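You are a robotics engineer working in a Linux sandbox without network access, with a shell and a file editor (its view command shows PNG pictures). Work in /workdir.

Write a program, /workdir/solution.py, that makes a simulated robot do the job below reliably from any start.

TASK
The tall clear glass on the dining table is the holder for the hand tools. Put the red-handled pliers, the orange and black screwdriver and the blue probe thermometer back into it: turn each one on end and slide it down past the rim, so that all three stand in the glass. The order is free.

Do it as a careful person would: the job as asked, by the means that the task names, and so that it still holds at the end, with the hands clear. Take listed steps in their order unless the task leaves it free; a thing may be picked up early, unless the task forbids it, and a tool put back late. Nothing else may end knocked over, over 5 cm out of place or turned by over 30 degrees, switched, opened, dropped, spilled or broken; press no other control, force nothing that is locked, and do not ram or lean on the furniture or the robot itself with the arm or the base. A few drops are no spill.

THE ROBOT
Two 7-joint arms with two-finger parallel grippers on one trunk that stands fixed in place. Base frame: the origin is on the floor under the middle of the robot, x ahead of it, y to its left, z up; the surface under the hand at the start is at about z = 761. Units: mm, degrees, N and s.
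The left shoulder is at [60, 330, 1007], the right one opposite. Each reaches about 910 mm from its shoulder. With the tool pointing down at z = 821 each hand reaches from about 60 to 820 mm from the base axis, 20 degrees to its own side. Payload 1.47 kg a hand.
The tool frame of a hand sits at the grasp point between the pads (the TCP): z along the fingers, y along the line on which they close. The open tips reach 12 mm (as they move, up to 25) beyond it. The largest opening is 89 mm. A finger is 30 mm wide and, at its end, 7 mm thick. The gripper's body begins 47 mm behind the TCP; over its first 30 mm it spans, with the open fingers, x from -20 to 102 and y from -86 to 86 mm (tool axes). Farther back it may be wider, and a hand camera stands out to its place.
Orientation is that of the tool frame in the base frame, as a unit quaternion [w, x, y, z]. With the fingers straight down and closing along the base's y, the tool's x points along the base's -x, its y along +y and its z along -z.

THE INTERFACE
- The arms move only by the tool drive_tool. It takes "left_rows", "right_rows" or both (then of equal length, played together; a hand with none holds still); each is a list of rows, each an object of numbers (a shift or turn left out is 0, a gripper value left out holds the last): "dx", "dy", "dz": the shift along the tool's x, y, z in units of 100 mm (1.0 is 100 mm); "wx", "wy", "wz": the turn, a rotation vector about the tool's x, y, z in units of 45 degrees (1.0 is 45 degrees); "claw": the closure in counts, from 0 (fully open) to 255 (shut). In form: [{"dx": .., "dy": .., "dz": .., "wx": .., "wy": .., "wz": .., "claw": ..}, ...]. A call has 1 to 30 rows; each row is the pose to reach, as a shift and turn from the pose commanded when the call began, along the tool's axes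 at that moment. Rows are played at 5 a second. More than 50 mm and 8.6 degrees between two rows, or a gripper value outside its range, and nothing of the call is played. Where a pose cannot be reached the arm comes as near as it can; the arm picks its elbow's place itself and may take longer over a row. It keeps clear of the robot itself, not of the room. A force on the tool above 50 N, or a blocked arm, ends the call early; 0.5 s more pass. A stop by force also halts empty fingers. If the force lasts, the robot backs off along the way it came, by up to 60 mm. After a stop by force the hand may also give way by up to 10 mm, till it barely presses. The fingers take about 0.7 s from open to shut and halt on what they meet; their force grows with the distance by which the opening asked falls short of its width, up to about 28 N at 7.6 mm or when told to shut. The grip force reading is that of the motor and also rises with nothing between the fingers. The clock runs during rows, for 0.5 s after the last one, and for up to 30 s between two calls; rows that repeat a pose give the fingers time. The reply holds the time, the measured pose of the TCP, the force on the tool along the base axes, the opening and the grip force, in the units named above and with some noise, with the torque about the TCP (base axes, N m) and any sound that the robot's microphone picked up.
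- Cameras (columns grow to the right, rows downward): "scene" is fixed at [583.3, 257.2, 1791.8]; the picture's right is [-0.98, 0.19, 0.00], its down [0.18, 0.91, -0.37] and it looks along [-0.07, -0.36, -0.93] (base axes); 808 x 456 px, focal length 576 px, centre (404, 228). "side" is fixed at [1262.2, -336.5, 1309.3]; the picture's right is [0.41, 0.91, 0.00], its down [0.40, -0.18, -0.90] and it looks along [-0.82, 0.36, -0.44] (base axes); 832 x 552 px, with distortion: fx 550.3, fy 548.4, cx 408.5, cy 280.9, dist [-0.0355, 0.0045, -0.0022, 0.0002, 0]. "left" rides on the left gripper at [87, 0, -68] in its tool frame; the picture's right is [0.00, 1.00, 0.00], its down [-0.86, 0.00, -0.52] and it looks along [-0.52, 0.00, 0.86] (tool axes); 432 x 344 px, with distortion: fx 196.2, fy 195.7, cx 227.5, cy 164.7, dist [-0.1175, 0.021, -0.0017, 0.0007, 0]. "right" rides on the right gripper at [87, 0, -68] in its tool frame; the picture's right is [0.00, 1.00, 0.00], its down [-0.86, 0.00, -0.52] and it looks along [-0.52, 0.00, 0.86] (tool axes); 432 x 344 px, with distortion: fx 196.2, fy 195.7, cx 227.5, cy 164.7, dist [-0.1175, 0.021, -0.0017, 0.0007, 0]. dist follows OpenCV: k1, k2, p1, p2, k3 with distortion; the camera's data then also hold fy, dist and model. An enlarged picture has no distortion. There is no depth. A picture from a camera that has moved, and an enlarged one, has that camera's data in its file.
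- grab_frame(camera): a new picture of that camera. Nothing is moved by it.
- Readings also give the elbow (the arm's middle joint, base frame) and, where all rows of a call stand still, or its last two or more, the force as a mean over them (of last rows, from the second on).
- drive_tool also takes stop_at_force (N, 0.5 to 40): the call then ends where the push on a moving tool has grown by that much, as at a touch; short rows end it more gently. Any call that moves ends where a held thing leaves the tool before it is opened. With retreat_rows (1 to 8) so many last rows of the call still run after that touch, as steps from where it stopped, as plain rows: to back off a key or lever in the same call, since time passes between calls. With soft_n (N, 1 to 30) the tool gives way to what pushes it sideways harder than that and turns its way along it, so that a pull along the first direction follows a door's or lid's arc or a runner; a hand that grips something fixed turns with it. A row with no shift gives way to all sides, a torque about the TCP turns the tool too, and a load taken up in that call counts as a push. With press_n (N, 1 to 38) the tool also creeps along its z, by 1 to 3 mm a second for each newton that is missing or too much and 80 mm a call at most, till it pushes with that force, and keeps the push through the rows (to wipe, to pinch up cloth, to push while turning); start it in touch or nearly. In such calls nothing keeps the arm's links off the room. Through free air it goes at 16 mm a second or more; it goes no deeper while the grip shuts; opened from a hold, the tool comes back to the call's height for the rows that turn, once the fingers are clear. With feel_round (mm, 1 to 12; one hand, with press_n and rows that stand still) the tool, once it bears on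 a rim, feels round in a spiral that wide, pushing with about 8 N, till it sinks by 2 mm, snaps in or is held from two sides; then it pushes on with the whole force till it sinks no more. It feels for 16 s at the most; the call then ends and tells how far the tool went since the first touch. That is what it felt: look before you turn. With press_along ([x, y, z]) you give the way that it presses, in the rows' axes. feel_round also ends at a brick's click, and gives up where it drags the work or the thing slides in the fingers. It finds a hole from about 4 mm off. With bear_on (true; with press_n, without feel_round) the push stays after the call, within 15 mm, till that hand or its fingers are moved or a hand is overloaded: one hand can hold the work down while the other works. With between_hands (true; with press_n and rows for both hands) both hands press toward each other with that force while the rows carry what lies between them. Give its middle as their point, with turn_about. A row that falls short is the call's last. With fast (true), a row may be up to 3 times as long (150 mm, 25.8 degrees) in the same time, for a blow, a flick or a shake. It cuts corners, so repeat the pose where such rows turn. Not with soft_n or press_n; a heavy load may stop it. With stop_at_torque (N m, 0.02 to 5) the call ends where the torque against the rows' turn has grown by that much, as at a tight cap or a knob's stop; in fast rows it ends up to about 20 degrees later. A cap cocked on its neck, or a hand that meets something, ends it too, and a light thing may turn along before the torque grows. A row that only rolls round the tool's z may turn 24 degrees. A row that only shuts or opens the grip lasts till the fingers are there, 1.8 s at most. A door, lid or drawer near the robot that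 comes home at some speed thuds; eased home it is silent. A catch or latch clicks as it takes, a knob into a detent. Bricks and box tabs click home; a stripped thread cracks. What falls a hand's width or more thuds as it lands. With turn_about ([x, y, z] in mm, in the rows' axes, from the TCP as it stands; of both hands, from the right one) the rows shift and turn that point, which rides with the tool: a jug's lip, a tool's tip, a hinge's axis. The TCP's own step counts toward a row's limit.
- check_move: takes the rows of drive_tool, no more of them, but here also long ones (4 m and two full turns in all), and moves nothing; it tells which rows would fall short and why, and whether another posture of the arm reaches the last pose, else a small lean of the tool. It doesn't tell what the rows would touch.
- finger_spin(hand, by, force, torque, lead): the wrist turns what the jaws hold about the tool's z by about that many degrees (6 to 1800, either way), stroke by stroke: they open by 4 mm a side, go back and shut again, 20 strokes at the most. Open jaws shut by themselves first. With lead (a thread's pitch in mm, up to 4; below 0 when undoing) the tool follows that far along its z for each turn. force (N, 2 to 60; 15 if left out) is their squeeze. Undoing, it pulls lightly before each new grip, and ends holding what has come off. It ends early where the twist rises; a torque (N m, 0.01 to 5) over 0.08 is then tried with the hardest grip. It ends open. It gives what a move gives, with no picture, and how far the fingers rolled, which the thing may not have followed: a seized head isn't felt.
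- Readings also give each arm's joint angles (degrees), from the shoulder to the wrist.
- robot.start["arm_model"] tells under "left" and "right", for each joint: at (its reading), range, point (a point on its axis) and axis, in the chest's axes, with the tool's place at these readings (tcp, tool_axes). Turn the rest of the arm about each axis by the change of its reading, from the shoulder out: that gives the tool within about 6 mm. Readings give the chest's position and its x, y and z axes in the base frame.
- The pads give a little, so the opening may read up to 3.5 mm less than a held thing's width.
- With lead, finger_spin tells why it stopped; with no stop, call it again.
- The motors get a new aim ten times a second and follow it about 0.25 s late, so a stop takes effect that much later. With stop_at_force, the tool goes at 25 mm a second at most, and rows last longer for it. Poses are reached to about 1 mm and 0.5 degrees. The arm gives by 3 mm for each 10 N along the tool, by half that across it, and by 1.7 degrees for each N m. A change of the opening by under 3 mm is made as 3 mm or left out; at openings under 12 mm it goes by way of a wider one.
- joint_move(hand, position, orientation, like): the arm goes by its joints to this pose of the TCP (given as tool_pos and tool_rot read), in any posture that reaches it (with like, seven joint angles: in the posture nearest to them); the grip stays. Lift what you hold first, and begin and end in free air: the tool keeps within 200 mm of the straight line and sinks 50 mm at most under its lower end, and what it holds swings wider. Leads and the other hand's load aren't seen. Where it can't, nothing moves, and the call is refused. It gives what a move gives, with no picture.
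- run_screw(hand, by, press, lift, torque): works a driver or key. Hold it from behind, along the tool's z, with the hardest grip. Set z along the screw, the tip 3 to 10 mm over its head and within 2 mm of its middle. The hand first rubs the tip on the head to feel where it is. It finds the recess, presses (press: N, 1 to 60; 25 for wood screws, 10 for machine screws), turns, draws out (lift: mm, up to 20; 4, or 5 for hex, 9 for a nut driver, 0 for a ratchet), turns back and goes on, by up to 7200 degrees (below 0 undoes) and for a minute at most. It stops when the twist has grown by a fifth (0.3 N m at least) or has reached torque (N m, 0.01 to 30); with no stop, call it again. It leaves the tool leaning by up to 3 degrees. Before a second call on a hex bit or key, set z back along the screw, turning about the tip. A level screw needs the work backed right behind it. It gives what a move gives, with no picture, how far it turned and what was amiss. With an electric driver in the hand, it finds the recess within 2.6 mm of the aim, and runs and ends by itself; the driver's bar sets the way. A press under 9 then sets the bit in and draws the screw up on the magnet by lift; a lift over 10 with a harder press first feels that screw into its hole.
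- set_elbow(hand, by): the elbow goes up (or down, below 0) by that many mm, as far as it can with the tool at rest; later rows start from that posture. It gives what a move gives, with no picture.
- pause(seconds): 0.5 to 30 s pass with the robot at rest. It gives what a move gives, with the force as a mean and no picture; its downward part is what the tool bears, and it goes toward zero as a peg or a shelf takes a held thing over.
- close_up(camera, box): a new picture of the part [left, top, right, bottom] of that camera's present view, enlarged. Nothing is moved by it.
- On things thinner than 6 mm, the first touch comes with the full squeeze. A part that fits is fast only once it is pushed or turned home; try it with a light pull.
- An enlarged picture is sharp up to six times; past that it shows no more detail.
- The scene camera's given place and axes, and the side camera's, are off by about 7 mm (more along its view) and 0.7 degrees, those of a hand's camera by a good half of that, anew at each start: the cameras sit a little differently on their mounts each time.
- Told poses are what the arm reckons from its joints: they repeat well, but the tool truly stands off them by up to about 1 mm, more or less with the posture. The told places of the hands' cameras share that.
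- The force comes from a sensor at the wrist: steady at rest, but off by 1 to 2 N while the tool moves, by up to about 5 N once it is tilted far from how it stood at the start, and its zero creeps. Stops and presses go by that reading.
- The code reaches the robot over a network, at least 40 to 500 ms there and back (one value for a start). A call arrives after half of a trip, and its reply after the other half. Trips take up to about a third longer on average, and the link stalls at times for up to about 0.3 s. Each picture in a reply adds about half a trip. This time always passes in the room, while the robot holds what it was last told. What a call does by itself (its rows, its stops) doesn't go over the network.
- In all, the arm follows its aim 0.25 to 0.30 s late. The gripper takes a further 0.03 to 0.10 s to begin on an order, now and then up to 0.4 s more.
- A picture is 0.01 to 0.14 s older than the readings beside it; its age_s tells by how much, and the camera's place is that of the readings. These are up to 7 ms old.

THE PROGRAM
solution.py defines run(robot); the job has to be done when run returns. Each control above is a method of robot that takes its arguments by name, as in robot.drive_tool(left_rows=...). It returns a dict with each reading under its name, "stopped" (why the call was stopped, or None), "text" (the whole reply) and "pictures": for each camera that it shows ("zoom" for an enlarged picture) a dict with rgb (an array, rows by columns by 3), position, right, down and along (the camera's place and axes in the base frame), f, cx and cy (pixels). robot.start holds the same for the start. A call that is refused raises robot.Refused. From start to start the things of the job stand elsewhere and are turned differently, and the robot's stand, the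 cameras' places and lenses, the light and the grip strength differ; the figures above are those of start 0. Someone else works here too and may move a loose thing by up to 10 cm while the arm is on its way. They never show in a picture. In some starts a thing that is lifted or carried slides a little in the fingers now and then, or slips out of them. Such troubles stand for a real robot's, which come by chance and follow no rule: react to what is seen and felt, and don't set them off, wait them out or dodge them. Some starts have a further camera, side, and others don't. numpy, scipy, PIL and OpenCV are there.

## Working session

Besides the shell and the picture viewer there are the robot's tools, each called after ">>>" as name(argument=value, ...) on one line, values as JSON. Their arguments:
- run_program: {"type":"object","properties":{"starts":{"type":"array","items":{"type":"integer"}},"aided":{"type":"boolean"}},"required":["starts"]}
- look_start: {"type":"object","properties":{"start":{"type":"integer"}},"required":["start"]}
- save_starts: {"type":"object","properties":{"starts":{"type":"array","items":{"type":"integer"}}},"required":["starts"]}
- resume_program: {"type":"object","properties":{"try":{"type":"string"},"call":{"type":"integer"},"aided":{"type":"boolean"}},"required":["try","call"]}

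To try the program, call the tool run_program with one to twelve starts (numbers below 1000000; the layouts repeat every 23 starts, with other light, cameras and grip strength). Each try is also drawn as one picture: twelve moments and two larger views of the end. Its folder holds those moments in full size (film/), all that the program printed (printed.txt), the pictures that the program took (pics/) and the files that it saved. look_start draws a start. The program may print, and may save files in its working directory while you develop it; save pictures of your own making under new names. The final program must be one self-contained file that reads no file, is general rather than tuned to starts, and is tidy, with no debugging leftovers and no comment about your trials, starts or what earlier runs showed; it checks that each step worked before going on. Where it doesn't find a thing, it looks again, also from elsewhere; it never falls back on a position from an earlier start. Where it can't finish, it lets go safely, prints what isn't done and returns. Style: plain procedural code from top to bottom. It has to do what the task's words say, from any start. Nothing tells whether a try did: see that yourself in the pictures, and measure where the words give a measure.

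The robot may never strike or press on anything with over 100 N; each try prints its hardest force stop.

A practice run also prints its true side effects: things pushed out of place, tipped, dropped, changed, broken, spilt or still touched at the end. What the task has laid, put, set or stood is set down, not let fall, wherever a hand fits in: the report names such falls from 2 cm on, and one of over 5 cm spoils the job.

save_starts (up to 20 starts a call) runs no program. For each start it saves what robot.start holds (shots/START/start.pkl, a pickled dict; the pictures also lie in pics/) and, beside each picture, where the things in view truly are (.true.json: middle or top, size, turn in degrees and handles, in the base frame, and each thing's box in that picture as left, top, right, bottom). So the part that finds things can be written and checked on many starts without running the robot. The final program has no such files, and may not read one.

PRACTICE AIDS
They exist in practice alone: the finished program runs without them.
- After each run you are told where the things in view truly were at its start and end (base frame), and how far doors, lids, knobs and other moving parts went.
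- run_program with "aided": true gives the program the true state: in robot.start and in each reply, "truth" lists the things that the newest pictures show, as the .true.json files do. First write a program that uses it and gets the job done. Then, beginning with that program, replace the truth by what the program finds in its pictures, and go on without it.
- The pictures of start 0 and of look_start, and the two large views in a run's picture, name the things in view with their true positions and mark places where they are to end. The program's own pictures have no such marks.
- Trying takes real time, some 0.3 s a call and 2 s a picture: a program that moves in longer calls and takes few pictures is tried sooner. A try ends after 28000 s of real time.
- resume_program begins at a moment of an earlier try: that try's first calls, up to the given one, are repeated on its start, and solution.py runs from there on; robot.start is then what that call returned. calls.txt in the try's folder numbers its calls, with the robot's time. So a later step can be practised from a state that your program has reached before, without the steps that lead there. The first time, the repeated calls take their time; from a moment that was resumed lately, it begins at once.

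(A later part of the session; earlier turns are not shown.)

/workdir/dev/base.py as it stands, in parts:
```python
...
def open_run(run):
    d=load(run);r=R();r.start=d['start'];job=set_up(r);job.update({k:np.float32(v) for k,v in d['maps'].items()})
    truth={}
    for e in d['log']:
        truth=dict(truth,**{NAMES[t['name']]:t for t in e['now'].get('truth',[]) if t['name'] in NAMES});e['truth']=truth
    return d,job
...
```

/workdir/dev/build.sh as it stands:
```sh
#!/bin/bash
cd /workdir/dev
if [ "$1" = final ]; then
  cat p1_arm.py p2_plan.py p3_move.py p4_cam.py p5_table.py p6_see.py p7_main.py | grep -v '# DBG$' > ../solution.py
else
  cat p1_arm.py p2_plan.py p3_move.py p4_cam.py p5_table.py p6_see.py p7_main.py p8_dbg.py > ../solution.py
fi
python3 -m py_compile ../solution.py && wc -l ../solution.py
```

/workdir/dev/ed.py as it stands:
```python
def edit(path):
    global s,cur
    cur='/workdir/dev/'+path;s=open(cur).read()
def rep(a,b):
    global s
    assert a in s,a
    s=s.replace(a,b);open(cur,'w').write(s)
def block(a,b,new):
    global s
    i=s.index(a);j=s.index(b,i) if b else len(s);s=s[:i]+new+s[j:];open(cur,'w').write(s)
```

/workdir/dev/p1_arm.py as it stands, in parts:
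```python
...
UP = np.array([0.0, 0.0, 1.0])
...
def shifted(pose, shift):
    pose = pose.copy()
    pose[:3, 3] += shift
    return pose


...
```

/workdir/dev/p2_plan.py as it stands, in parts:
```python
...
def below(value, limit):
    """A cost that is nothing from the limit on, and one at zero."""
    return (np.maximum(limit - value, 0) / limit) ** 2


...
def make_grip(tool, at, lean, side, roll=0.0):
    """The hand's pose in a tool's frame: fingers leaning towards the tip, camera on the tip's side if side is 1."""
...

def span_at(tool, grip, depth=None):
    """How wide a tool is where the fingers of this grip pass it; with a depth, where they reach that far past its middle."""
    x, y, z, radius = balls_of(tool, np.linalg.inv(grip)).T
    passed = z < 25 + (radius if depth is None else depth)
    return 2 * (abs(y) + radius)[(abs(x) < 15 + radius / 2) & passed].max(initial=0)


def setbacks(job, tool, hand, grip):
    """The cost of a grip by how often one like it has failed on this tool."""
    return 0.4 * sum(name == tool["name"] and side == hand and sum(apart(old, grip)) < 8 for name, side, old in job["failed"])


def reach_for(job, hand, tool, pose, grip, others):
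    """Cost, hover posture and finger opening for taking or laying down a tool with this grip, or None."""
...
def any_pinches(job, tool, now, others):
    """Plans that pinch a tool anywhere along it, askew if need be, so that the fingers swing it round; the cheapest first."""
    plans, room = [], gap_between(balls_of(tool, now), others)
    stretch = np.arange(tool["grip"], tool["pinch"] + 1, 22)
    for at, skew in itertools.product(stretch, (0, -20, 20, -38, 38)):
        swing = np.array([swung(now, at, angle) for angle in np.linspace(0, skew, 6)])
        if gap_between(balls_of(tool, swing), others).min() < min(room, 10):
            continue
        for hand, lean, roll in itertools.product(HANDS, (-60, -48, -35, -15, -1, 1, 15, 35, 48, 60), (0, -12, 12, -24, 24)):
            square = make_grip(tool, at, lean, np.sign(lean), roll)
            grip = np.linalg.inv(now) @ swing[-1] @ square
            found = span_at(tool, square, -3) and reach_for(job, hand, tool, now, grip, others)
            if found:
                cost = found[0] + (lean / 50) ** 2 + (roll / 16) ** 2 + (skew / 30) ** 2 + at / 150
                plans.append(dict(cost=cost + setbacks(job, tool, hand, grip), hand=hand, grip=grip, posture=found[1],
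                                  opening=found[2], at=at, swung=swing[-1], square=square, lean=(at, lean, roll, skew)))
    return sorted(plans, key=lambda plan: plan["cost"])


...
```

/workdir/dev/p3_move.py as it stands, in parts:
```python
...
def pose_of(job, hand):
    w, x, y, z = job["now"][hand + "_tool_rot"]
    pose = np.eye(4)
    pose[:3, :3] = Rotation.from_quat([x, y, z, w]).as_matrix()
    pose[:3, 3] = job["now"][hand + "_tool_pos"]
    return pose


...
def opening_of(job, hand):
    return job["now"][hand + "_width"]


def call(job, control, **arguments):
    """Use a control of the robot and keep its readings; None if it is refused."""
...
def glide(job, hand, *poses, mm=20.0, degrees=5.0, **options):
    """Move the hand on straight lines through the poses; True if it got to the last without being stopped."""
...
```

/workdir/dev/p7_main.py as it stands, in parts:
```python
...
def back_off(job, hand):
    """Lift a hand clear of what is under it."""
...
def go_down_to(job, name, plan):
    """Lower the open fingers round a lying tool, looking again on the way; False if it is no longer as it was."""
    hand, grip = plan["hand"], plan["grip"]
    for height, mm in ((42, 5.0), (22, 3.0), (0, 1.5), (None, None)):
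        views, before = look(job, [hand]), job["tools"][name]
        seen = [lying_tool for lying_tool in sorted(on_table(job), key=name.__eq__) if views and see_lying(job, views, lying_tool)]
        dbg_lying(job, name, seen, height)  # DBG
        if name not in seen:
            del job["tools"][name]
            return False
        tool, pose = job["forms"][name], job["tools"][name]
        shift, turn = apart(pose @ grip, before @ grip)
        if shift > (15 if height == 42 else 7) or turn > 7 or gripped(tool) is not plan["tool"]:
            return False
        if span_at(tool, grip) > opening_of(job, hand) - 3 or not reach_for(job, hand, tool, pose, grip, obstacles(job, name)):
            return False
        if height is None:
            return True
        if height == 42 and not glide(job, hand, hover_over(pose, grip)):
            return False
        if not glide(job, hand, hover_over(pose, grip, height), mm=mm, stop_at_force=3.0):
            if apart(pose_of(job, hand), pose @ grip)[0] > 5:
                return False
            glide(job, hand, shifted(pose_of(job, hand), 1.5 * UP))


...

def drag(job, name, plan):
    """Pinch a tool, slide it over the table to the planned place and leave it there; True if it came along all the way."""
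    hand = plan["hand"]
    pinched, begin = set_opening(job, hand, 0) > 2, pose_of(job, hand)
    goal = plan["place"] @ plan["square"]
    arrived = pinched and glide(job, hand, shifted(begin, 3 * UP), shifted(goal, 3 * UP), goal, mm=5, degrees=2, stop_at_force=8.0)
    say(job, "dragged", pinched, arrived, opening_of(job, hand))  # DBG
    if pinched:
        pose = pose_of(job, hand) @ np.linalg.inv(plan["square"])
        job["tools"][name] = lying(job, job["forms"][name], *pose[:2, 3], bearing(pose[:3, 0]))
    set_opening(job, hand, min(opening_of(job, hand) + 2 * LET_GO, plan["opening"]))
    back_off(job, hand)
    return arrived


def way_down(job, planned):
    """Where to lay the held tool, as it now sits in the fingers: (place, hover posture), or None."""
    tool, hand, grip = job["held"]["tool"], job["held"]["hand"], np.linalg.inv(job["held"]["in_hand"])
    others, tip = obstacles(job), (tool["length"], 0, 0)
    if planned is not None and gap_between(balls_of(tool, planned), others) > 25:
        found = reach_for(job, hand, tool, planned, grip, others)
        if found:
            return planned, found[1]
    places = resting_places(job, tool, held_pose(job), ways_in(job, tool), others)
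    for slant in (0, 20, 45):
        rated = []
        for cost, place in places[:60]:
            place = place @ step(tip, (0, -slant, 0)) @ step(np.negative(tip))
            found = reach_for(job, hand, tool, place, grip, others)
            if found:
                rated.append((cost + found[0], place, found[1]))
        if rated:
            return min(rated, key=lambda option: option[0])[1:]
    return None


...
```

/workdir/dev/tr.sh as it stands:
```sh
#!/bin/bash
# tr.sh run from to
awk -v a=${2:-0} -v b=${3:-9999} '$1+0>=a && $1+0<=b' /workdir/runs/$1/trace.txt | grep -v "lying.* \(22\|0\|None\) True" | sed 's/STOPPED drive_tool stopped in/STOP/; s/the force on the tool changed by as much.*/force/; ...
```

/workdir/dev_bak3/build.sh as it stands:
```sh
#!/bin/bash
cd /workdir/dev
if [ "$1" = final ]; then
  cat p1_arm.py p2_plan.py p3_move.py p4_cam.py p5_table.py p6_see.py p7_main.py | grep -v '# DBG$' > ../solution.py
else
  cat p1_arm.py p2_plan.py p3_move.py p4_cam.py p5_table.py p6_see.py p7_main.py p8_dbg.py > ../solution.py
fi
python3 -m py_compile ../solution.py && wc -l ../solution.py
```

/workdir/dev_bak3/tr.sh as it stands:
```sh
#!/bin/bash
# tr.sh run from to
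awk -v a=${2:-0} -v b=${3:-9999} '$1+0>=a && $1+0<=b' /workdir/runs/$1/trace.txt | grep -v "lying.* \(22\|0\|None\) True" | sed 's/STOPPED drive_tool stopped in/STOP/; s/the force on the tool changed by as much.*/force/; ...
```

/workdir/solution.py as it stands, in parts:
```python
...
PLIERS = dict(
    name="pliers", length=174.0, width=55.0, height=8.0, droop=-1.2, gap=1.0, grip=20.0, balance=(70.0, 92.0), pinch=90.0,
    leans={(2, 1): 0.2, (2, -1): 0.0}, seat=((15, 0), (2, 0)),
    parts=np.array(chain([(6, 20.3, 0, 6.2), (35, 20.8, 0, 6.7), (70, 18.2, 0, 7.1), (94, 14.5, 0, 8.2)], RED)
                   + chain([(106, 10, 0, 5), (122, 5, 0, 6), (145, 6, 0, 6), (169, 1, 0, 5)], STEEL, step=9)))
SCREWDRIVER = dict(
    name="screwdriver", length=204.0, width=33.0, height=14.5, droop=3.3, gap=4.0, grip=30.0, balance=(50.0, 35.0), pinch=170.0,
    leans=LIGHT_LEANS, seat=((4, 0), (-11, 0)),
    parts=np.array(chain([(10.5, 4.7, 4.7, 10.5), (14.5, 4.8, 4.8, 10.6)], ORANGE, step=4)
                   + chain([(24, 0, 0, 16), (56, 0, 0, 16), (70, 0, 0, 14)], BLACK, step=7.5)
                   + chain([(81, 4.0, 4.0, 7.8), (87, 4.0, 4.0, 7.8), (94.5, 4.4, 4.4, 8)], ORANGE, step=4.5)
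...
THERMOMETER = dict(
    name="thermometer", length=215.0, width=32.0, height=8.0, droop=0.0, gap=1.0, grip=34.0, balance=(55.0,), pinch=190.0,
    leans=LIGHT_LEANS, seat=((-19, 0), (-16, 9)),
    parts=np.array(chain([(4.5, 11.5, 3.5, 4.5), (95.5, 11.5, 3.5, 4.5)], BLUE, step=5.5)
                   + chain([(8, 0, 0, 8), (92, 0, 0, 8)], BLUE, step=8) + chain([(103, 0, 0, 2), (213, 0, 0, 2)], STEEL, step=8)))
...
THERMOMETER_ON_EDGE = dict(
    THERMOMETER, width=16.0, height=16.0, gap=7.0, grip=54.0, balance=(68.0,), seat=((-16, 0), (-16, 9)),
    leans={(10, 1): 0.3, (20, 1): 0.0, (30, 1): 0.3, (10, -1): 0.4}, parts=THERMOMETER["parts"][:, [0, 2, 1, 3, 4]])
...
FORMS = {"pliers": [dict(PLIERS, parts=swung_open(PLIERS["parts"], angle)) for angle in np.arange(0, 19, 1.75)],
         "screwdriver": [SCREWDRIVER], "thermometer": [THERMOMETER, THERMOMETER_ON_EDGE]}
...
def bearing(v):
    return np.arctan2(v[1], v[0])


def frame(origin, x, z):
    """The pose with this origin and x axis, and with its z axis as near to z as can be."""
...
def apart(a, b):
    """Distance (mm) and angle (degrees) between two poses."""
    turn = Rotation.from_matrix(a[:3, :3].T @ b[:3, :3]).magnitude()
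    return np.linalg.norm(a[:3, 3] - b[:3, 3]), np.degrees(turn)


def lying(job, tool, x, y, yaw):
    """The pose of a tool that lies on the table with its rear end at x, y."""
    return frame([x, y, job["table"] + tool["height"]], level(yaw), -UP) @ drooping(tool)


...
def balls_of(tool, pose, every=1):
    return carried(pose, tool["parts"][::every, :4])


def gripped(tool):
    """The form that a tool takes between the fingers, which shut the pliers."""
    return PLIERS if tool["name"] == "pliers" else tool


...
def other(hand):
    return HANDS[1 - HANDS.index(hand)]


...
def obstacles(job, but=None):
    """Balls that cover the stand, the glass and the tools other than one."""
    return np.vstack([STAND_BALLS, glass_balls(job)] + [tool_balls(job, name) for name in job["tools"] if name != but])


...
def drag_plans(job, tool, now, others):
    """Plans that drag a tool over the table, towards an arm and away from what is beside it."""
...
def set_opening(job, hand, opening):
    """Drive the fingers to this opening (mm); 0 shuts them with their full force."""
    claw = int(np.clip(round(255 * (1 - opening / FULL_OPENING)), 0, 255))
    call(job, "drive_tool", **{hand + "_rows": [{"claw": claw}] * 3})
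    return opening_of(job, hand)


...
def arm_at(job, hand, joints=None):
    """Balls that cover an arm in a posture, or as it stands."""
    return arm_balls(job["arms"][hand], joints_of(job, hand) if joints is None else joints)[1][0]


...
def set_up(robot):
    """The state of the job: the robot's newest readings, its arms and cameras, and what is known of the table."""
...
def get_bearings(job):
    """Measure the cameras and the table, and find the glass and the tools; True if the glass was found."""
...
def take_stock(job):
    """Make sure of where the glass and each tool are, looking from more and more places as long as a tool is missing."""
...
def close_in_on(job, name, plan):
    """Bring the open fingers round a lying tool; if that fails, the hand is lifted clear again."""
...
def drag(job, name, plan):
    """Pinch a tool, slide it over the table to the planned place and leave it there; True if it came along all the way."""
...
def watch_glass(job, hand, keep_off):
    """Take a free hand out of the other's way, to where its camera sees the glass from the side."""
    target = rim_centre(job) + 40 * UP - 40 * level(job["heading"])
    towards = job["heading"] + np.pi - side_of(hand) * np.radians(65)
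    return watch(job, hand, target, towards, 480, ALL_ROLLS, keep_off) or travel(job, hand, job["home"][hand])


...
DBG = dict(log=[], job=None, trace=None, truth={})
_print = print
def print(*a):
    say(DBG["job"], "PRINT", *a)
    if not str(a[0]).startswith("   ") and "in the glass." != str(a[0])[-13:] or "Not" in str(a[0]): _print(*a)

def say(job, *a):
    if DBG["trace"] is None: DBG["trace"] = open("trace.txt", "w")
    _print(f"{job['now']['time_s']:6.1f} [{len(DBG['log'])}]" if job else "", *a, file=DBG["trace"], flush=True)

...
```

View /workdir/runs/012_start20/film.png

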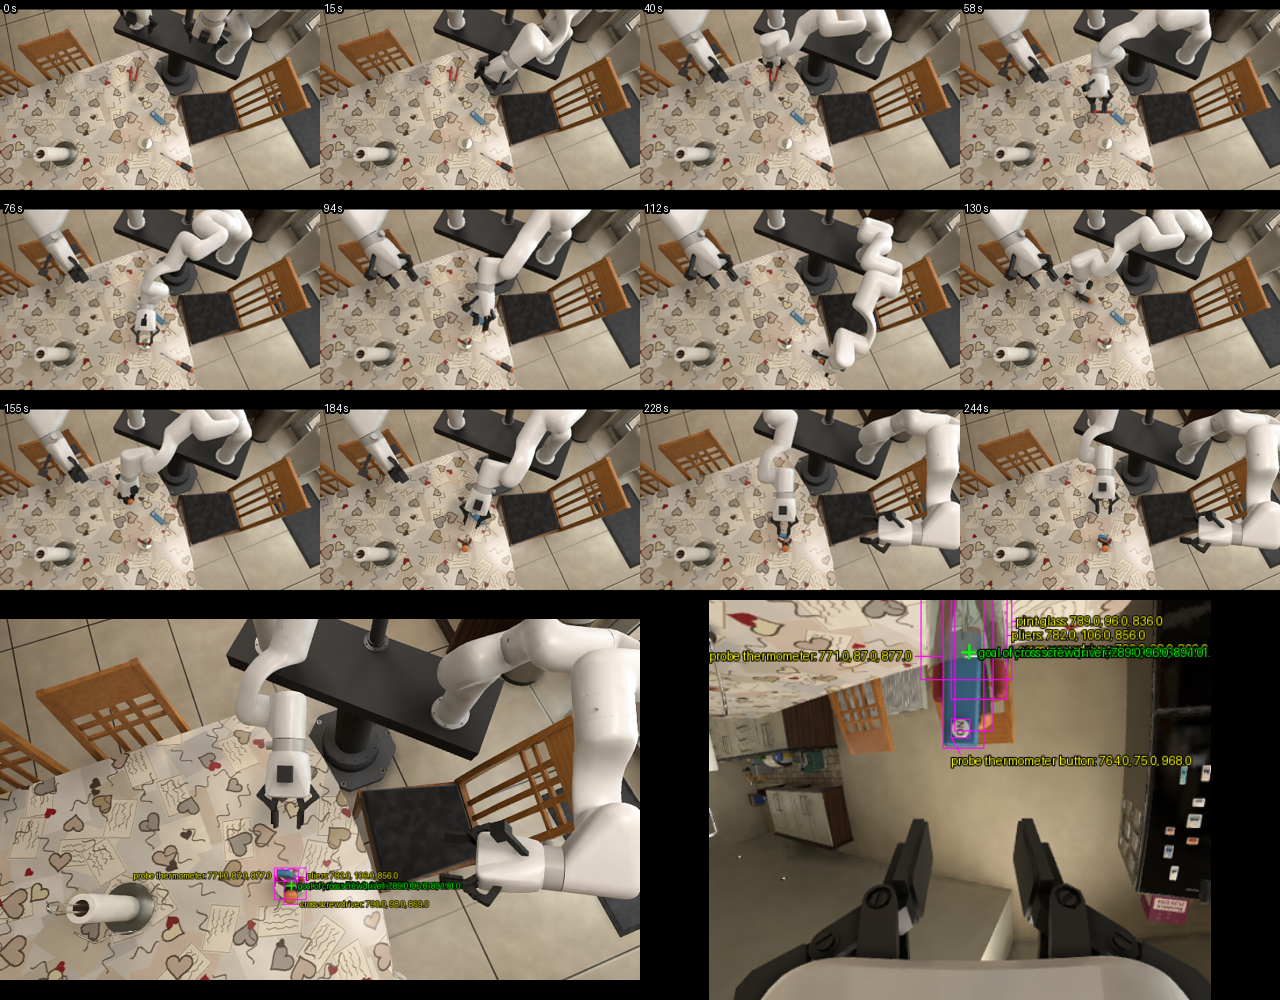

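```bash
cd /workdir/dev; cat > p9_drag.py <<'E'

_any = any_pinches
def _run(robot):
    global any_pinches
    job = set_up(robot); get_bearings(job)
    rng = np.random.default_rng(int(job["glass"][0]))
    def awkward(job, tool, now, others):
        plans = [p for p in _any(job, tool, now, others) if abs(p["lean"][1]) >= 15 and (p["lean"][2] or p["lean"][3]) and p["cost"] < 7.5]
        return [plans[i] for i in rng.permutation(len(plans))]
    any_pinches = awkward
    for name in ["screwdriver", "thermometer"] * 3 + ["pliers"]:
        if name not in job["tools"]: _print(name, "unknown"); continue
        plans = drag_plans(job, job["forms"][name], job["tools"][name], obstacles(job, name))
        if not plans: _print(name, "no plan"); continue
        plan = plans[0]; hand = plan["hand"]; plan["tool"] = gripped(job["forms"][name])
        say(job, "PLAN", name, hand, plan["lean"])
        watch_glass(job, other(hand), np.vstack([arm_at(job, hand, joints) for joints in (None, plan["posture"], plan["next"])]))
        a = close_in_on(job, name, plan); b = a and drag(job, name, plan)
        take_stock(job)
        _print(name, np.int32(plan["lean"]), a, b, name in job["tools"] and np.round(apart(job["tools"][name], plan["place"])), [f is job["forms"][name] for f in FORMS[name]].index(True))
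E
./build.sh; cat p9_drag.py >> ../solution.py
```

```text
1848 ../solution.py
```

>>> run_program(starts=[20,16,22], aided=true)

```text
start 20: the program ran to its end; ended at 259 s after 179 calls; force stops 0; side effects: none; picture: runs/013_start20/film.png
truly, at the start (base frame, mm): probe thermometer middle [647.0, 145.0, 769.0], turned 72.0 degrees; pint glass middle [789.0, 96.0, 836.0], turned -25.0 degrees; pliers middle [466.0, -163.0, 769.0], turned 17.0 degrees; cross screwdriver middle [813.0, 290.0, 776.0], turned -93.0 degrees
truly, at the end (base frame, mm): probe thermometer middle [648.0, -114.0, 769.0], turned 87.0 degrees; pint glass middle [789.0, 96.0, 836.0], turned -25.0 degrees; pliers middle [462.0, -181.0, 769.0], turned -1.0 degrees; cross screwdriver middle [595.0, 157.0, 776.0], turned -133.0 degrees; probe thermometer button middle [644.0, -206.0, 779.0], slid to -0.0 (shut 0.0, open 3.0)
truly, parts that move: probe thermometer button slides from 0 (shut) to 3 (open) mm: -0 at the start, -0 to -0 on the way, -0 at the end
screwdriver [ 30 -48  24   0] True True [2. 0.] 0
thermometer [ 78 -60  12  20] True True [13.  8.] 0
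screwdriver [ 30 -60 -12 -20] True True [4. 5.] 0
thermometer [ 56 -60  12   0] True True [2. 0.] 0
screwdriver [52 35  0 38] False False [79. 12.] 0
thermometer [ 56  15 -24   0] True False [41.  3.] 0
pliers [ 86  35   0 -20] True False [14. 27.] 0
robot time 258 s, real 543 s, 70 pictures

start 16: the program ran to its end; ended at 272 s after 165 calls; force stops 0; side effects: none; picture: runs/013_start16/film.png
truly, at the start (base frame, mm): probe thermometer middle [675.0, 42.0, 769.0], turned -47.0 degrees; pint glass middle [899.0, -41.0, 836.0], turned -155.0 degrees; pliers middle [399.0, -256.0, 769.0], turned 78.0 degrees; cross screwdriver middle [902.0, 312.0, 776.0], turned 54.0 degrees
truly, at the end (base frame, mm): probe thermometer middle [645.0, 12.0, 769.0], turned 10.0 degrees; pint glass middle [899.0, -41.0, 836.0], turned -155.0 degrees; pliers middle [396.0, -256.0, 769.0], turned 68.0 degrees; cross screwdriver middle [821.0, 272.0, 776.0], turned 30.0 degrees; probe thermometer button middle [554.0, -4.0, 779.0], slid to -0.0 (shut 0.0, open 3.0)
truly, parts that move: probe thermometer button slides from 0 (shut) to 3 (open) mm: -0 at the start, -0 to -0 on the way, -0 at the end
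screwdriver [ 30  60  12 -20] True True [ 8. 16.] 0
thermometer [56 35  0 38] True False [100.   7.] 0
screwdriver [118  48 -12 -20] True False [38. 19.] 0
thermometer [ 78  15  24 -38] False False [152.  56.] 0
screwdriver [52 48  0 20] True True [ 8. 14.] 0
thermometer [100  15   0  20] True True [17. 11.] 0
pliers [20 35 24  0] True False [143.  11.] 0
robot time 270 s, real 548 s, 70 pictures

start 22: the program ran to its end; ended at 313 s after 200 calls; force stops 0; side effects: none; picture: runs/013_start22/film.png
truly, at the start (base frame, mm): probe thermometer middle [696.0, 14.0, 769.0], turned -134.0 degrees; pint glass middle [823.0, -8.0, 836.0], turned -51.0 degrees; pliers middle [388.0, -128.0, 769.0], turned -150.0 degrees; cross screwdriver middle [831.0, 220.0, 776.0], turned 75.0 degrees
truly, at the end (base frame, mm): probe thermometer middle [632.0, -229.0, 769.0], turned -84.0 degrees; pint glass middle [823.0, -8.0, 836.0], turned -51.0 degrees; pliers middle [385.0, -98.0, 769.0], turned -159.0 degrees; cross screwdriver middle [732.0, 195.0, 776.0], turned 53.0 degrees; probe thermometer button middle [622.0, -138.0, 779.0], slid to -0.0 (shut 0.0, open 3.0)
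truly, parts that move: probe thermometer button slides from 0 (shut) to 3 (open) mm: -0 at the start, -0 to -0 on the way, -0 at the end
screwdriver [ 96  35 -12 -20] True False [63. 10.] 0
thermometer [ 34 -35  12   0] True True [2. 0.] 0
screwdriver [ 74 -35 -24  38] True False [59.  0.] 0
thermometer [100 -48   0  38] True True [6. 0.] 0
screwdriver [140  60 -12 -20] False False [125.  20.] 0
thermometer [ 56  60 -24  20] True False [50.  8.] 0
pliers [ 42  48 -12 -38] True False [168.  27.] 1
robot time 310 s, real 659 s, 80 pictures
```

```bash
cd /workdir; for s in 20 16 22; do echo == $s; W=150 dev/tr.sh 013_start$s | grep "PLAN\|drag\|shut\|STOP\|SHORT\|CHECK\|No \|no \|stuck\|NOT\|False" | sed 's/np.float64//; s/; the commanded.*//'; done
```

```text
== 20
  14.3 [8] PLAN screwdriver left (30.0, -48, 24, 0)
  41.1 [11] STOP row 15 (left hand): force
  48.7 [12] dragged True True 33.1
  53.2 [17] PLAN thermometer left (78.0, -60, 12, 20)
  87.5 [21] dragged True True 33.9
  92.7 [26] PLAN screwdriver left (30.0, -60, -12, -20)
 123.5 [30] dragged True True 33.1
 128.8 [35] PLAN thermometer left (56.0, -60, 12, 0)
 161.8 [39] dragged True True 33.6
 166.3 [44] PLAN screwdriver left (52.0, 35, 0, 38)
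 186.7 [52] PLAN thermometer right (56.0, 15, -24, 0)
 211.9 [56] dragged False False 0.0
 217.1 [61] PLAN pliers left (86.0, 35, 0, -20)
 252.4 [65] STOP row 9 (left hand): force
 252.4 [65] dragged True False 51.9
== 16
  20.0 [8] PLAN screwdriver left (30.0, 60, 12, -20)
  56.5 [12] dragged True True 36.7
  61.8 [17] PLAN thermometer right (56.0, 35, 0, 38)
  96.6 [21] STOP row 11 (right hand): force
  96.6 [21] dragged True False 33.5
 102.1 [26] PLAN screwdriver left (118.0, 48, -12, -20)
 132.7 [30] STOP row 4 (left hand): force
 132.7 [30] dragged True False 0.0
 138.1 [35] PLAN thermometer right (78.0, 15, 24, -38)
 161.3 [43] PLAN screwdriver left (52.0, 48, 0, 20)
 191.2 [47] dragged True True 38.1
 196.5 [52] PLAN thermometer left (100.0, 15, 0, 20)
 227.0 [56] dragged True True 34.3
 232.4 [61] PLAN pliers right (20.0, 35, 24, 0)
 264.2 [65] dragged False False 0.0
== 22
  18.9 [8] PLAN screwdriver left (96.0, 35, -12, -20)
  52.2 [12] STOP row 20 (left hand): force
  52.2 [12] dragged True False 25.9
  57.5 [17] PLAN thermometer left (34.0, -35, 12, 0)
  90.5 [21] dragged True True 34.0
  95.5 [27] PLAN screwdriver left (74.0, -35, -24, 38)
 131.6 [31] STOP row 9 (left hand): force
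 131.6 [31] dragged True False 24.3
 137.1 [37] PLAN thermometer right (100.0, -48, 0, 38)
 175.7 [41] dragged True True 4.1
 181.0 [46] PLAN screwdriver right (140.0, 60, -12, -20)
 202.7 [49] lying screwdriver 0 False (0.45, 0) [673.3 112. ] 54.2 off [ 1. -0. -5.] yaw 1 tilt 3/0
 206.8 [54] NOT STANDING screwdriver [-2 12  0] [0 2]
 206.8 [54] lying screwdriver search False (0.4, 0) False
 229.5 [62] NOT STANDING screwdriver [-2  6  0] [0 6 0]
 229.5 [62] PLAN thermometer left (56.0, 60, -24, 20)
 262.9 [66] dragged False False 0.0
 268.3 [71] PLAN pliers right (42.0, 48, -12, -38)
 304.9 [75] STOP row 4 (right hand): force
 304.9 [75] dragged True False 0.0
```

```bash
cd /workdir; awk '{print}' runs/013_start16/calls.txt | grep -n "" | sed -n '1,3p'; grep -n " 9[0-9]\.[0-9] s\| 13[0-3]\.[0-9] s\| 12[89]\.[0-9] s" runs/013_start16/calls.txt | cut -c1-200; ls runs/013_start16/pics | sed -n '1,6p'
```

```text
1:1 1.9 s joint_move
2:2 3.3 s joint_move
3:3 4.7 s joint_move
51:51 91.1 s drive_tool
52:52 91.5 s grab_frame
53:53 93.6 s drive_tool
54:54 96.6 s drive_tool
55:55 98.5 s drive_tool
56:56 98.8 s check_move
73:73 128.6 s drive_tool
74:74 129.0 s grab_frame
75:75 131.1 s drive_tool
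76:76 132.7 s drive_tool
000_left.json
000_left.png
000_right.json
000_right.png
000_scene.json
000_scene.png
```

```bash
cd /workdir/dev; cat > /tmp/t.py <<'E'
exec(open('/workdir/dev/base.py').read())
d,job=open_run('013_start16');L=d['log']
for i in (19,20,21,29,30):
    e=L[i];print(i,e['label'],e['view']['camera'],e['now']['time_s'],{k:e['now'][k] for k in e['now'] if k.startswith(('right' if i<25 else 'left')) and k.split('_')[1] in('tool','force','width')},e['state']['table'])
E
python3 /tmp/t.py; cat p1_arm.py p2_plan.py p3_move.py > ../solution.py; cat >> ../solution.py <<'E'

def run(robot):
    np.set_printoptions(precision=1, suppress=True)
    job = dict(robot=robot, now=dict(robot.start))
    hand = "right"
    def show(tag):
        t = [t for t in job["now"].get("truth", []) if t["name"] == "probe thermometer"]
        print(tag, pose_of(job, hand)[:3, 3], job["now"][hand + "_force"], job["now"][hand + "_torque"], opening_of(job, hand), t and (t[0]["centre"], t[0]["yaw"], t[0]["tilt"]))
    call(job, "grab_frame", camera="scene"); show("shut")
    begin = pose_of(job, hand)
    for k in (1, 2, 3, 5, 8):
        glide(job, hand, shifted(begin, k * UP)); call(job, "grab_frame", camera="scene"); show(k)
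    glide(job, hand, shifted(begin, 3 * UP))
    for k in (10, 30, 50, 70):
        glide(job, hand, shifted(begin, (-k, 0, 3)), mm=5); call(job, "grab_frame", camera="scene"); show(k)
E
```

```text
Traceback (most recent call last):
  File "/tmp/t.py", line 4, in <module>
    e=L[i];print(i,e['label'],e['view']['camera'],e['now']['time_s'],{k:e['now'][k] for k in e['now'] if k.startswith(('right' if i<25 else 'left')) and k.split('_')[1] in('tool','force','width')},e['state']['table'])
                                                                                                                                                         ~~~~~~~~~~~~^^^
IndexError: list index out of range
```

>>> resume_program(try="013_start16", call=53, aided=true)

```text
start 16: the program ran to its end; ended at 112 s after 20 calls; force stops 0; side effects: probe is still touched; picture: runs/014_start16/film.png
truly, at the start (base frame, mm): probe thermometer middle [675.0, 42.0, 769.0], turned -47.0 degrees; pint glass middle [899.0, -41.0, 836.0], turned -155.0 degrees; pliers middle [399.0, -256.0, 769.0], turned 78.0 degrees; cross screwdriver middle [902.0, 312.0, 776.0], turned 54.0 degrees
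truly, at the end (base frame, mm): probe thermometer middle [623.0, 59.0, 771.0], turned -20.0 degrees; pint glass middle [899.0, -41.0, 836.0], turned -155.0 degrees; pliers middle [399.0, -256.0, 769.0], turned 78.0 degrees; cross screwdriver middle [795.0, 245.0, 776.0], turned 50.0 degrees; probe thermometer button middle [537.0, 90.0, 781.0], slid to -0.0 (shut 0.0, open 3.0)
truly, parts that move: probe thermometer button slides from 0 (shut) to 3 (open) mm: -0 at the start, -0 to -0 on the way, -0 at the end
shut [626.5  82.5 797.8] [-0.2, 0.9, 7.6] [-0.04, 0.02, -0.12] 37.3 ([690.0, 53.0, 769.0], -26.0, 0)
1 [626.5  82.5 797.8] [-0.1, 0.2, 6.9] [-0.04, 0.04, -0.11] 36.7 ([690.0, 53.0, 769.0], -26.0, 0)
2 [626.1  82.3 797.9] [0.4, 0.6, 4.6] [-0.03, 0.03, -0.08] 36.5 ([690.0, 53.0, 769.0], -25.0, 0)
3 [625.9  81.6 798.6] [0.5, 0.3, 1.6] [-0.01, 0.06, -0.01] 35.1 ([691.0, 56.0, 769.0], -22.0, 0)
5 [626.3  81.7 800.1] [0.2, 0.1, -1.0] [-0.04, 0.06, -0.02] 34.3 ([693.0, 59.0, 771.0], -20.0, 1)
8 [625.7  82.5 806.9] [0.0, -0.3, -1.0] [0.0, 0.02, 0.01] 34.3 ([692.0, 59.0, 778.0], -20.0, 1)
10 [616.9  82.2 801.4] [-0.2, -0.1, -0.7] [-0.02, 0.03, 0.0] 34.3 ([683.0, 59.0, 772.0], -20.0, 1)
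30 [596.6  83.1 800.9] [0.1, 0.1, -1.1] [-0.05, 0.03, -0.02] 34.3 ([663.0, 59.0, 771.0], -20.0, 1)
50 [576.   82.  800.8] [0.0, 0.1, -0.6] [-0.03, 0.07, -0.01] 34.3 ([643.0, 59.0, 772.0], -20.0, 1)
70 [556.9  81.8 800.3] [0.2, -0.1, -0.7] [-0.02, 0.09, 0.0] 34.3 ([623.0, 59.0, 771.0], -20.0, 1)
```

```bash
cd /workdir/dev; cat > /tmp/e.py <<'E'
exec(open('/workdir/dev/ed.py').read())
edit('p2_plan.py')
block('def span_at','def setbacks','''def between_fingers(tool, grip):
    """The balls of a tool that the fingers of this grip pass, in the hand's frame."""
    balls = balls_of(tool, np.linalg.inv(grip))
    return balls[(abs(balls[:, 0]) < 15 + balls[:, 3] / 2) & (balls[:, 2] < 25 + balls[:, 3])]


def span_at(tool, grip):
    """How wide a tool is where the fingers of this grip pass it."""
    _, y, _, radius = between_fingers(tool, grip).T
    return 2 * (abs(y) + radius).max(initial=0)


def bite(tool, grip):
    """How far both finger tips of this grip reach past the points at which they touch a tool."""
    _, y, z, radius = between_fingers(tool, grip).T
    sides = [side * y + radius for side in (1, -1)]
    return min(25 - z[edge > edge.max(initial=0) - 0.5].min(initial=25) for edge in sides)


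''')
rep('''            square = make_grip(tool, at, lean, np.sign(lean), roll)
''','''            square = make_grip(dict(tool, gap=1.0), at, lean, np.sign(lean), roll)
''')
rep('found = span_at(tool, square, -3) and reach_for','found = bite(tool, square) > 2 and reach_for')
rep('(skew / 30) ** 2 + at / 150','(skew / 30) ** 2 + 4 * below(bite(tool, square), 9)')
edit('p7_main.py')
block('def drag(','def way_down','''def drag(job, name, plan):
    """Pinch a tool, slide it over the table to the planned place and leave it there; True if it came along all the way."""
    hand, goal = plan["hand"], plan["place"] @ plan["square"]
    set_opening(job, hand, 0)
    glide(job, hand, shifted(pose_of(job, hand), 6 * UP), mm=2)
    arrived = opening_of(job, hand) > 2 and glide(job, hand, shifted(goal, 6 * UP), mm=5, degrees=2, stop_at_force=6.0)
    say(job, "dragged", arrived, opening_of(job, hand))  # DBG
    if opening_of(job, hand) > 2:
        glide(job, hand, shifted(pose_of(job, hand), -5 * UP), mm=1.5, stop_at_force=3.0)
        pose = pose_of(job, hand) @ np.linalg.inv(plan["square"])
        job["tools"][name] = lying(job, job["forms"][name], *pose[:2, 3], bearing(pose[:3, 0]))
    set_opening(job, hand, plan["opening"])
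    back_off(job, hand)
    return arrived


''')
rep('''        if name not in seen:
            del job["tools"][name]
''','''        if name not in seen and plan["way"] != "drag":
            del job["tools"][name]
''')
rep('''    """Lower the open fingers round a lying tool, looking again on the way; False if it is no longer as it was."""''','''    """Lower the open fingers round a lying tool, looking again on the way; False if it is no longer as it was.

    A pinch for dragging goes on by feel where the hand hides the tool's handle from its camera.
    """''')
E
python3 /tmp/e.py; cat > /tmp/t.py <<'E'
exec(open('/workdir/dev/base.py').read())
for t in (PLIERS,SCREWDRIVER,THERMOMETER,THERMOMETER_ON_EDGE):
    for at in np.arange(t['grip'],t['pinch']+1,44):
        print(t['name'],at,[[round(float(bite(t,make_grip(dict(t,gap=1.),at,lean,1,roll))),1) for roll in (0,12,24)] for lean in (1,35,60)])
E
python3 /tmp/t.py; OMP_NUM_THREADS=1 python3 t_none.py;./build.sh; sed -i 's/p\["cost"\] < 7.5/p["cost"] < 8.5/' p9_drag.py;  cat p9_drag.py >> ../solution.py
```

```text
pliers 20.0 [[9.8, 0.0, 0.0], [3.0, 0.0, 0.0], [7.1, 0.0, 0.0]]
pliers 64.0 [[10.7, 0.0, 0.0], [11.9, 0.0, 0.0], [20.1, 0.0, 0.0]]
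screwdriver 30.0 [[14.2, 9.5, 3.9], [8.3, 10.0, 7.2], [6.1, 14.3, 12.6]]
screwdriver 74.0 [[12.7, 8.0, 3.6], [19.2, 15.4, 7.1], [37.4, 28.2, 19.1]]
screwdriver 118.0 [[9.6, 5.0, 0.2], [18.5, 15.4, 0.7], [25.3, 22.5, 17.6]]
screwdriver 162.0 [[7.4, 2.3, 0.0], [8.6, 0.0, 0.0], [11.8, 2.5, 0.0]]
thermometer 34.0 [[10.9, 1.7, 0.0], [12.8, 2.1, 0.0], [24.8, 6.2, 0.4]]
thermometer 78.0 [[11.0, 1.7, 0.0], [13.5, 2.8, 0.0], [21.1, 2.6, 0.0]]
thermometer 122.0 [[7.4, 2.7, 0.0], [5.5, 1.7, 0.0], [22.2, 4.7, 0.0]]
thermometer 166.0 [[7.5, 2.7, 0.0], [8.2, 0.0, 0.0], [11.2, 2.0, 0.0]]
thermometer 54.0 [[26.5, 1.6, 0.6], [33.8, 1.2, 0.4], [49.6, 4.7, 4.3]]
thermometer 98.0 [[26.5, 1.6, 0.6], [31.5, 1.9, 1.1], [55.3, 5.8, 0.6]]
thermometer 142.0 [[15.0, 12.2, 9.8], [18.6, 11.8, 9.8], [56.3, 45.1, 44.6]]
thermometer 186.0 [[15.0, 12.1, 9.7], [16.8, 14.5, 12.5], [25.3, 23.8, 15.8]]
(7, 'screwdriver', 2) ('drag', 'right', array([162., -35.,   0.,   0.]), np.float64(11.3), 28) 1
(12, 'screwdriver', 4) ('drag', 'left', array([118.,  48.,   0., -38.]), np.float64(13.9), 89) 1
(12, 'screwdriver', 5) ('drag', 'left', array([118.,  48., -24., -38.]), np.float64(15.1), 22) 1
(16, 'screwdriver', 1) None 1
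(16, 'screwdriver', 2) ('drag', 'left', array([ 30.,  48., -12., -20.]), np.float64(12.7), 67) 1
(16, 'screwdriver', 4) None 1
(16, 'screwdriver', 5) ('drag', 'left', array([118.,  48., -24., -38.]), np.float64(17.1), 22) 1
(17, 'screwdriver', 3) ('drag', 'left', array([118.,  48.,  12.,  38.]), np.float64(16.4), 78) 1
(18, 'screwdriver', 3) ('drag', 'left', array([118.,  48., -12., -38.]), np.float64(16.8), 78) 1
(22, 'screwdriver', 4) ('drag', 'left', array([162.,  48.,   0., -38.]), np.float64(13.4), 58) 2
(22, 'screwdriver', 5) ('drag', 'left', array([118.,  48., -12., -38.]), np.float64(17.1), 78) 1
(21, 'thermometer', 3) ('drag', 'left', array([188.,  15.,   0.,   0.]), np.float64(10.5), 26) 2
(22, 'thermometer', 1) ('drag', 'left', array([188.,   1.,   0.,   0.]), np.float64(9.6), 26) 2
(22, 'thermometer', 5) ('drag', 'right', array([188., -35.,   0.,   0.]), np.float64(11.3), 26) 2
1864 ../solution.py
```

```bash
cd /workdir/dev; cat > /tmp/e.py <<'E'
exec(open('/workdir/dev/ed.py').read())
edit('p2_plan.py')
rep('''            found = bite(tool, square) > 2 and reach_for(job, hand, tool, now, grip, others)
''','''            holds = bite(tool, square) > 2 and span_at(tool, grip) > span_at(tool, square) - 1
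            found = holds and reach_for(job, hand, tool, now, grip, others)
''')
E
python3 /tmp/e.py;OMP_NUM_THREADS=1 python3 t_none.py | sed 's/np.float64//;s/array//';./build.sh; cat p9_drag.py >> ../solution.py
```

```text
(7, 'screwdriver', 2) ('drag', 'right', ([162., -35.,   0.,   0.]), (11.3), 28) 1
(12, 'screwdriver', 4) ('drag', 'left', ([118.,  48.,   0., -38.]), (13.9), 89) 1
(12, 'screwdriver', 5) ('drag', 'left', ([ 74.,  35., -24., -38.]), (15.5), 75) 1
(16, 'screwdriver', 1) None 1
(16, 'screwdriver', 2) ('drag', 'left', ([ 30.,  48., -12., -20.]), (12.7), 67) 1
(16, 'screwdriver', 4) None 1
(16, 'screwdriver', 5) ('drag', 'left', ([ 74.,  48., -24., -38.]), (17.6), 75) 1
(17, 'screwdriver', 3) ('drag', 'left', ([118.,  48.,  12.,  38.]), (16.4), 78) 1
(18, 'screwdriver', 3) ('drag', 'left', ([118.,  48., -12., -38.]), (16.8), 78) 1
(22, 'screwdriver', 4) ('drag', 'left', ([162.,  48.,   0., -38.]), (13.4), 58) 1
(22, 'screwdriver', 5) ('drag', 'left', ([118.,  48., -12., -38.]), (17.1), 78) 1
(21, 'thermometer', 3) ('drag', 'left', ([188.,  15.,   0.,   0.]), (10.5), 26) 1
(22, 'thermometer', 1) ('drag', 'left', ([188.,   1.,   0.,   0.]), (9.6), 26) 1
(22, 'thermometer', 5) ('drag', 'right', ([188., -35.,   0.,   0.]), (11.3), 26) 1
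1865 ../solution.py
```

>>> run_program(starts=[18,16,22], aided=true)

```text
start 18: the program ran to its end; ended at 273 s after 181 calls; force stops 0; side effects: none; picture: runs/015_start18/film.png
truly, at the start (base frame, mm): probe thermometer middle [578.0, 89.0, 769.0], turned 156.0 degrees; pint glass middle [870.0, -122.0, 836.0], turned 86.0 degrees; pliers middle [493.0, -212.0, 769.0], turned 108.0 degrees; cross screwdriver middle [868.0, 278.0, 776.0], turned 68.0 degrees
truly, at the end (base frame, mm): probe thermometer middle [664.0, -1.0, 769.0], turned 149.0 degrees; pint glass middle [870.0, -122.0, 836.0], turned 86.0 degrees; pliers middle [423.0, -260.0, 769.0], turned 93.0 degrees; cross screwdriver middle [723.0, 172.0, 776.0], turned 71.0 degrees; probe thermometer button middle [743.0, -48.0, 779.0], slid to -0.0 (shut 0.0, open 3.0)
truly, parts that move: probe thermometer button slides from 0 (shut) to 3 (open) mm: -0 at the start, -0 to -0 on the way, -0 at the end
screwdriver [ 52  48 -12 -38] True True [11. 12.] 0
thermometer [166 -15 -12 -20] True False [137.   5.] 0
screwdriver [162  15  12 -38] True False [54. 41.] 0
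thermometer [ 56  35   0 -20] True True [2. 1.] 0
screwdriver [30 15  0 38] True True [14. 12.] 0
thermometer [166 -60   0  38] True False [61. 10.] 0
pliers [ 64 -15   0  20] False False [173.  35.] 0
robot time 271 s, real 608 s, 70 pictures

start 16: the program ran to its end; ended at 317 s after 195 calls; force stops 0; side effects: none; picture: runs/015_start16/film.png
truly, at the start (base frame, mm): probe thermometer middle [675.0, 42.0, 769.0], turned -47.0 degrees; pint glass middle [899.0, -41.0, 836.0], turned -155.0 degrees; pliers middle [399.0, -256.0, 769.0], turned 78.0 degrees; cross screwdriver middle [902.0, 312.0, 776.0], turned 54.0 degrees
truly, at the end (base frame, mm): probe thermometer middle [581.0, -116.0, 769.0], turned -62.0 degrees; pint glass middle [899.0, -41.0, 836.0], turned -155.0 degrees; pliers middle [395.0, -242.0, 769.0], turned 78.0 degrees; cross screwdriver middle [728.0, 175.0, 776.0], turned 28.0 degrees; probe thermometer button middle [539.0, -35.0, 779.0], slid to -0.0 (shut 0.0, open 3.0)
truly, parts that move: probe thermometer button slides from 0 (shut) to 3 (open) mm: -0 at the start, -0 to -0 on the way, -0 at the end
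screwdriver [ 30  35 -24 -20] True True [3. 2.] 0
thermometer [144 -35  12 -38] True False [20. 28.] 0
screwdriver [ 52  60 -12   0] True True [2. 1.] 0
thermometer [34 35 12  0] True True [1. 0.] 0
screwdriver [74 15  0 20] True True [2. 3.] 0
thermometer [ 56  35  12 -20] True True [13. 15.] 0
pliers [86 60 12  0] True False [123.  25.] 0
robot time 314 s, real 688 s, 73 pictures

start 22: the program ran to its end; ended at 287 s after 180 calls; force stops 0; side effects: none; picture: runs/015_start22/film.png
truly, at the start (base frame, mm): probe thermometer middle [696.0, 14.0, 769.0], turned -134.0 degrees; pint glass middle [823.0, -8.0, 836.0], turned -51.0 degrees; pliers middle [388.0, -128.0, 769.0], turned -150.0 degrees; cross screwdriver middle [831.0, 220.0, 776.0], turned 75.0 degrees
truly, at the end (base frame, mm): probe thermometer middle [605.0, -118.0, 769.0], turned -135.0 degrees; pint glass middle [823.0, -8.0, 836.0], turned -51.0 degrees; pliers middle [392.0, -136.0, 769.0], turned -163.0 degrees; cross screwdriver middle [640.0, 77.0, 776.0], turned 3.0 degrees; probe thermometer button middle [669.0, -53.0, 779.0], slid to -0.0 (shut 0.0, open 3.0)
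truly, parts that move: probe thermometer button slides from 0 (shut) to 3 (open) mm: -0 at the start, -0 to -0 on the way, -0 at the end
screwdriver [ 74  48   0 -38] True True [9. 8.] 0
thermometer [100 -15   0 -20] True True [31. 19.] 0
screwdriver [118  48   0  20] True True [37. 23.] 0
thermometer [122 -60  12   0] True True [2. 0.] 0
screwdriver [ 74  35   0 -20] True True [5. 7.] 0
thermometer [122 -15   0 -20] False False [115.  20.] 0
pliers [ 86 -15   0 -38] True False [183.  50.] 0
robot time 284 s, real 639 s, 71 pictures
```

```bash
cd /workdir; for s in 18 16 22; do echo == $s; W=150 dev/tr.sh 015_start$s | grep "PLAN\|drag\|shut\|STOP\|SHORT\|CHECK\|No \|no \|stuck\|NOT\|False" | sed 's/np.float64//; s/; the commanded.*//' | awk '/PLAN/{p=$0;next} /dragged True/{p="";next} {if(p)print p;p="";print}' | cut -c1-110; done
```

```text
== 18
  54.3 [12] STOP row 2 (left hand): force
  59.5 [17] PLAN thermometer left (166.0, -15, -12, -20)
  87.1 [21] dragged False 0.0
  92.2 [26] PLAN screwdriver left (162.0, 15, 12, -38)
 102.7 [27] lying screwdriver 42 False (0.28, 0) [683.1 203.3] 42.5 off [-1.  0. -4.] yaw 0 tilt 3/0
 106.4 [28] lying screwdriver 22 False (0.29, 0) [683.1 203.3] 42.5 off [-1.  0. -4.] yaw 0 tilt 3/0
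 109.0 [29] lying screwdriver 0 False (0.28, 0) [683.1 203.3] 42.5 off [-1.  0. -4.] yaw 0 tilt 3/0
 113.3 [30] lying screwdriver None False (0.09, 0) [683.1 203.3] 42.5 off [-1.  0. -4.] yaw 0 tilt 3/0
 116.9 [30] dragged False 0.0
 162.6 [39] STOP row 3 (right hand): force
 203.5 [48] STOP row 4 (left hand): force
 208.6 [53] PLAN thermometer left (166.0, -60, 0, 38)
 238.1 [57] STOP row 7 (left hand): the held thing left the tool
 238.1 [57] dragged False 0.0
== 16
  20.1 [8] PLAN screwdriver left (30.0, 35, -24, -20)
  48.3 [11] STOP row 15 (left hand): force
  60.9 [12] STOP row 4 (left hand): force
  66.3 [18] PLAN thermometer right (144.0, -35, 12, -38)
  98.1 [22] STOP row 3 (right hand): the held thing left the tool
  98.1 [22] dragged False 0.0
 223.5 [50] STOP row 4 (left hand): force
 269.6 [64] PLAN pliers right (86.0, 60, 12, 0)
 303.6 [68] STOP row 3 (right hand): the held thing left the tool
 306.9 [68] STOP row 5 (right hand): the arm was blocked
 306.9 [68] dragged False 14.9
== 22
 222.8 [54] PLAN thermometer left (122.0, -15, 0, -20)
 249.5 [57] STOP row 12 (left hand): force
 252.9 [62] PLAN pliers left (86.0, -15, 0, -38)
 278.5 [66] STOP row 3 (left hand): the held thing left the tool
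 278.5 [66] dragged False 0.0
```

```bash
cd /workdir/dev; cat > /tmp/e.py <<'E'
exec(open('/workdir/dev/ed.py').read())
edit('p2_plan.py')
rep('''            holds = bite(tool, square) > 2 and span_at(tool, grip) > span_at(tool, square) - 1
''','''            width = span_at(tool, square)
            holds = bite(tool, square) > 2 and span_at(tool, grip) > width - 1 and (width > 12 or roll == skew == 0)
''')
rep('''    """Plans that pinch a tool anywhere along it, askew if need be, so that the fingers swing it round; the cheapest first."""''',
'''    """Plans that pinch a tool's shaft squarely, or its handle even askew, so that the fingers swing it round; the cheapest first."""''')
rep("stretch = np.arange(tool[\"grip\"], tool[\"pinch\"] + 1, 22)\n    for at, skew in itertools.product(stretch, (0, -20, 20, -38, 38)):","for at, skew in itertools.product(np.arange(tool[\"grip\"], tool[\"pinch\"], 15), (0, -20, 20, -38, 38)):")
E
python3 /tmp/e.py;OMP_NUM_THREADS=1 python3 t_none.py | sed 's/np.float64//;s/array//';./build.sh
```

```text
(7, 'screwdriver', 2) ('drag', 'right', ([135., -48.,   0.,   0.]), (11.6), 28) 1
(12, 'screwdriver', 4) ('drag', 'left', ([ 60.,  35., -12., -38.]), (13.9), 88) 1
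(12, 'screwdriver', 5) ('drag', 'left', ([ 90.,  35., -24., -38.]), (15.2), 71) 1
(16, 'screwdriver', 1) None 1
(16, 'screwdriver', 2) ('drag', 'left', ([ 30.,  48., -12., -20.]), (12.7), 67) 2
(16, 'screwdriver', 4) None 1
(16, 'screwdriver', 5) ('drag', 'left', ([ 90.,  48., -24., -38.]), (17.4), 71) 2
(17, 'screwdriver', 3) ('drag', 'left', ([120.,  48.,  12.,  38.]), (16.2), 80) 2
(18, 'screwdriver', 3) ('drag', 'left', ([120.,  48., -12., -38.]), (16.6), 80) 2
(22, 'screwdriver', 4) ('drag', 'left', ([120.,  48.,   0., -38.]), (13.9), 89) 2
(22, 'screwdriver', 5) ('drag', 'left', ([120.,  48., -12., -38.]), (17.1), 80) 1
(21, 'thermometer', 3) ('drag', 'left', ([169.,  15.,   0.,   0.]), (10.6), 26) 2
(22, 'thermometer', 1) ('drag', 'left', ([184.,  -1.,   0.,   0.]), (9.6), 26) 2
(22, 'thermometer', 5) ('drag', 'right', ([184., -48.,   0.,   0.]), (11.6), 26) 1
1865 ../solution.py
```

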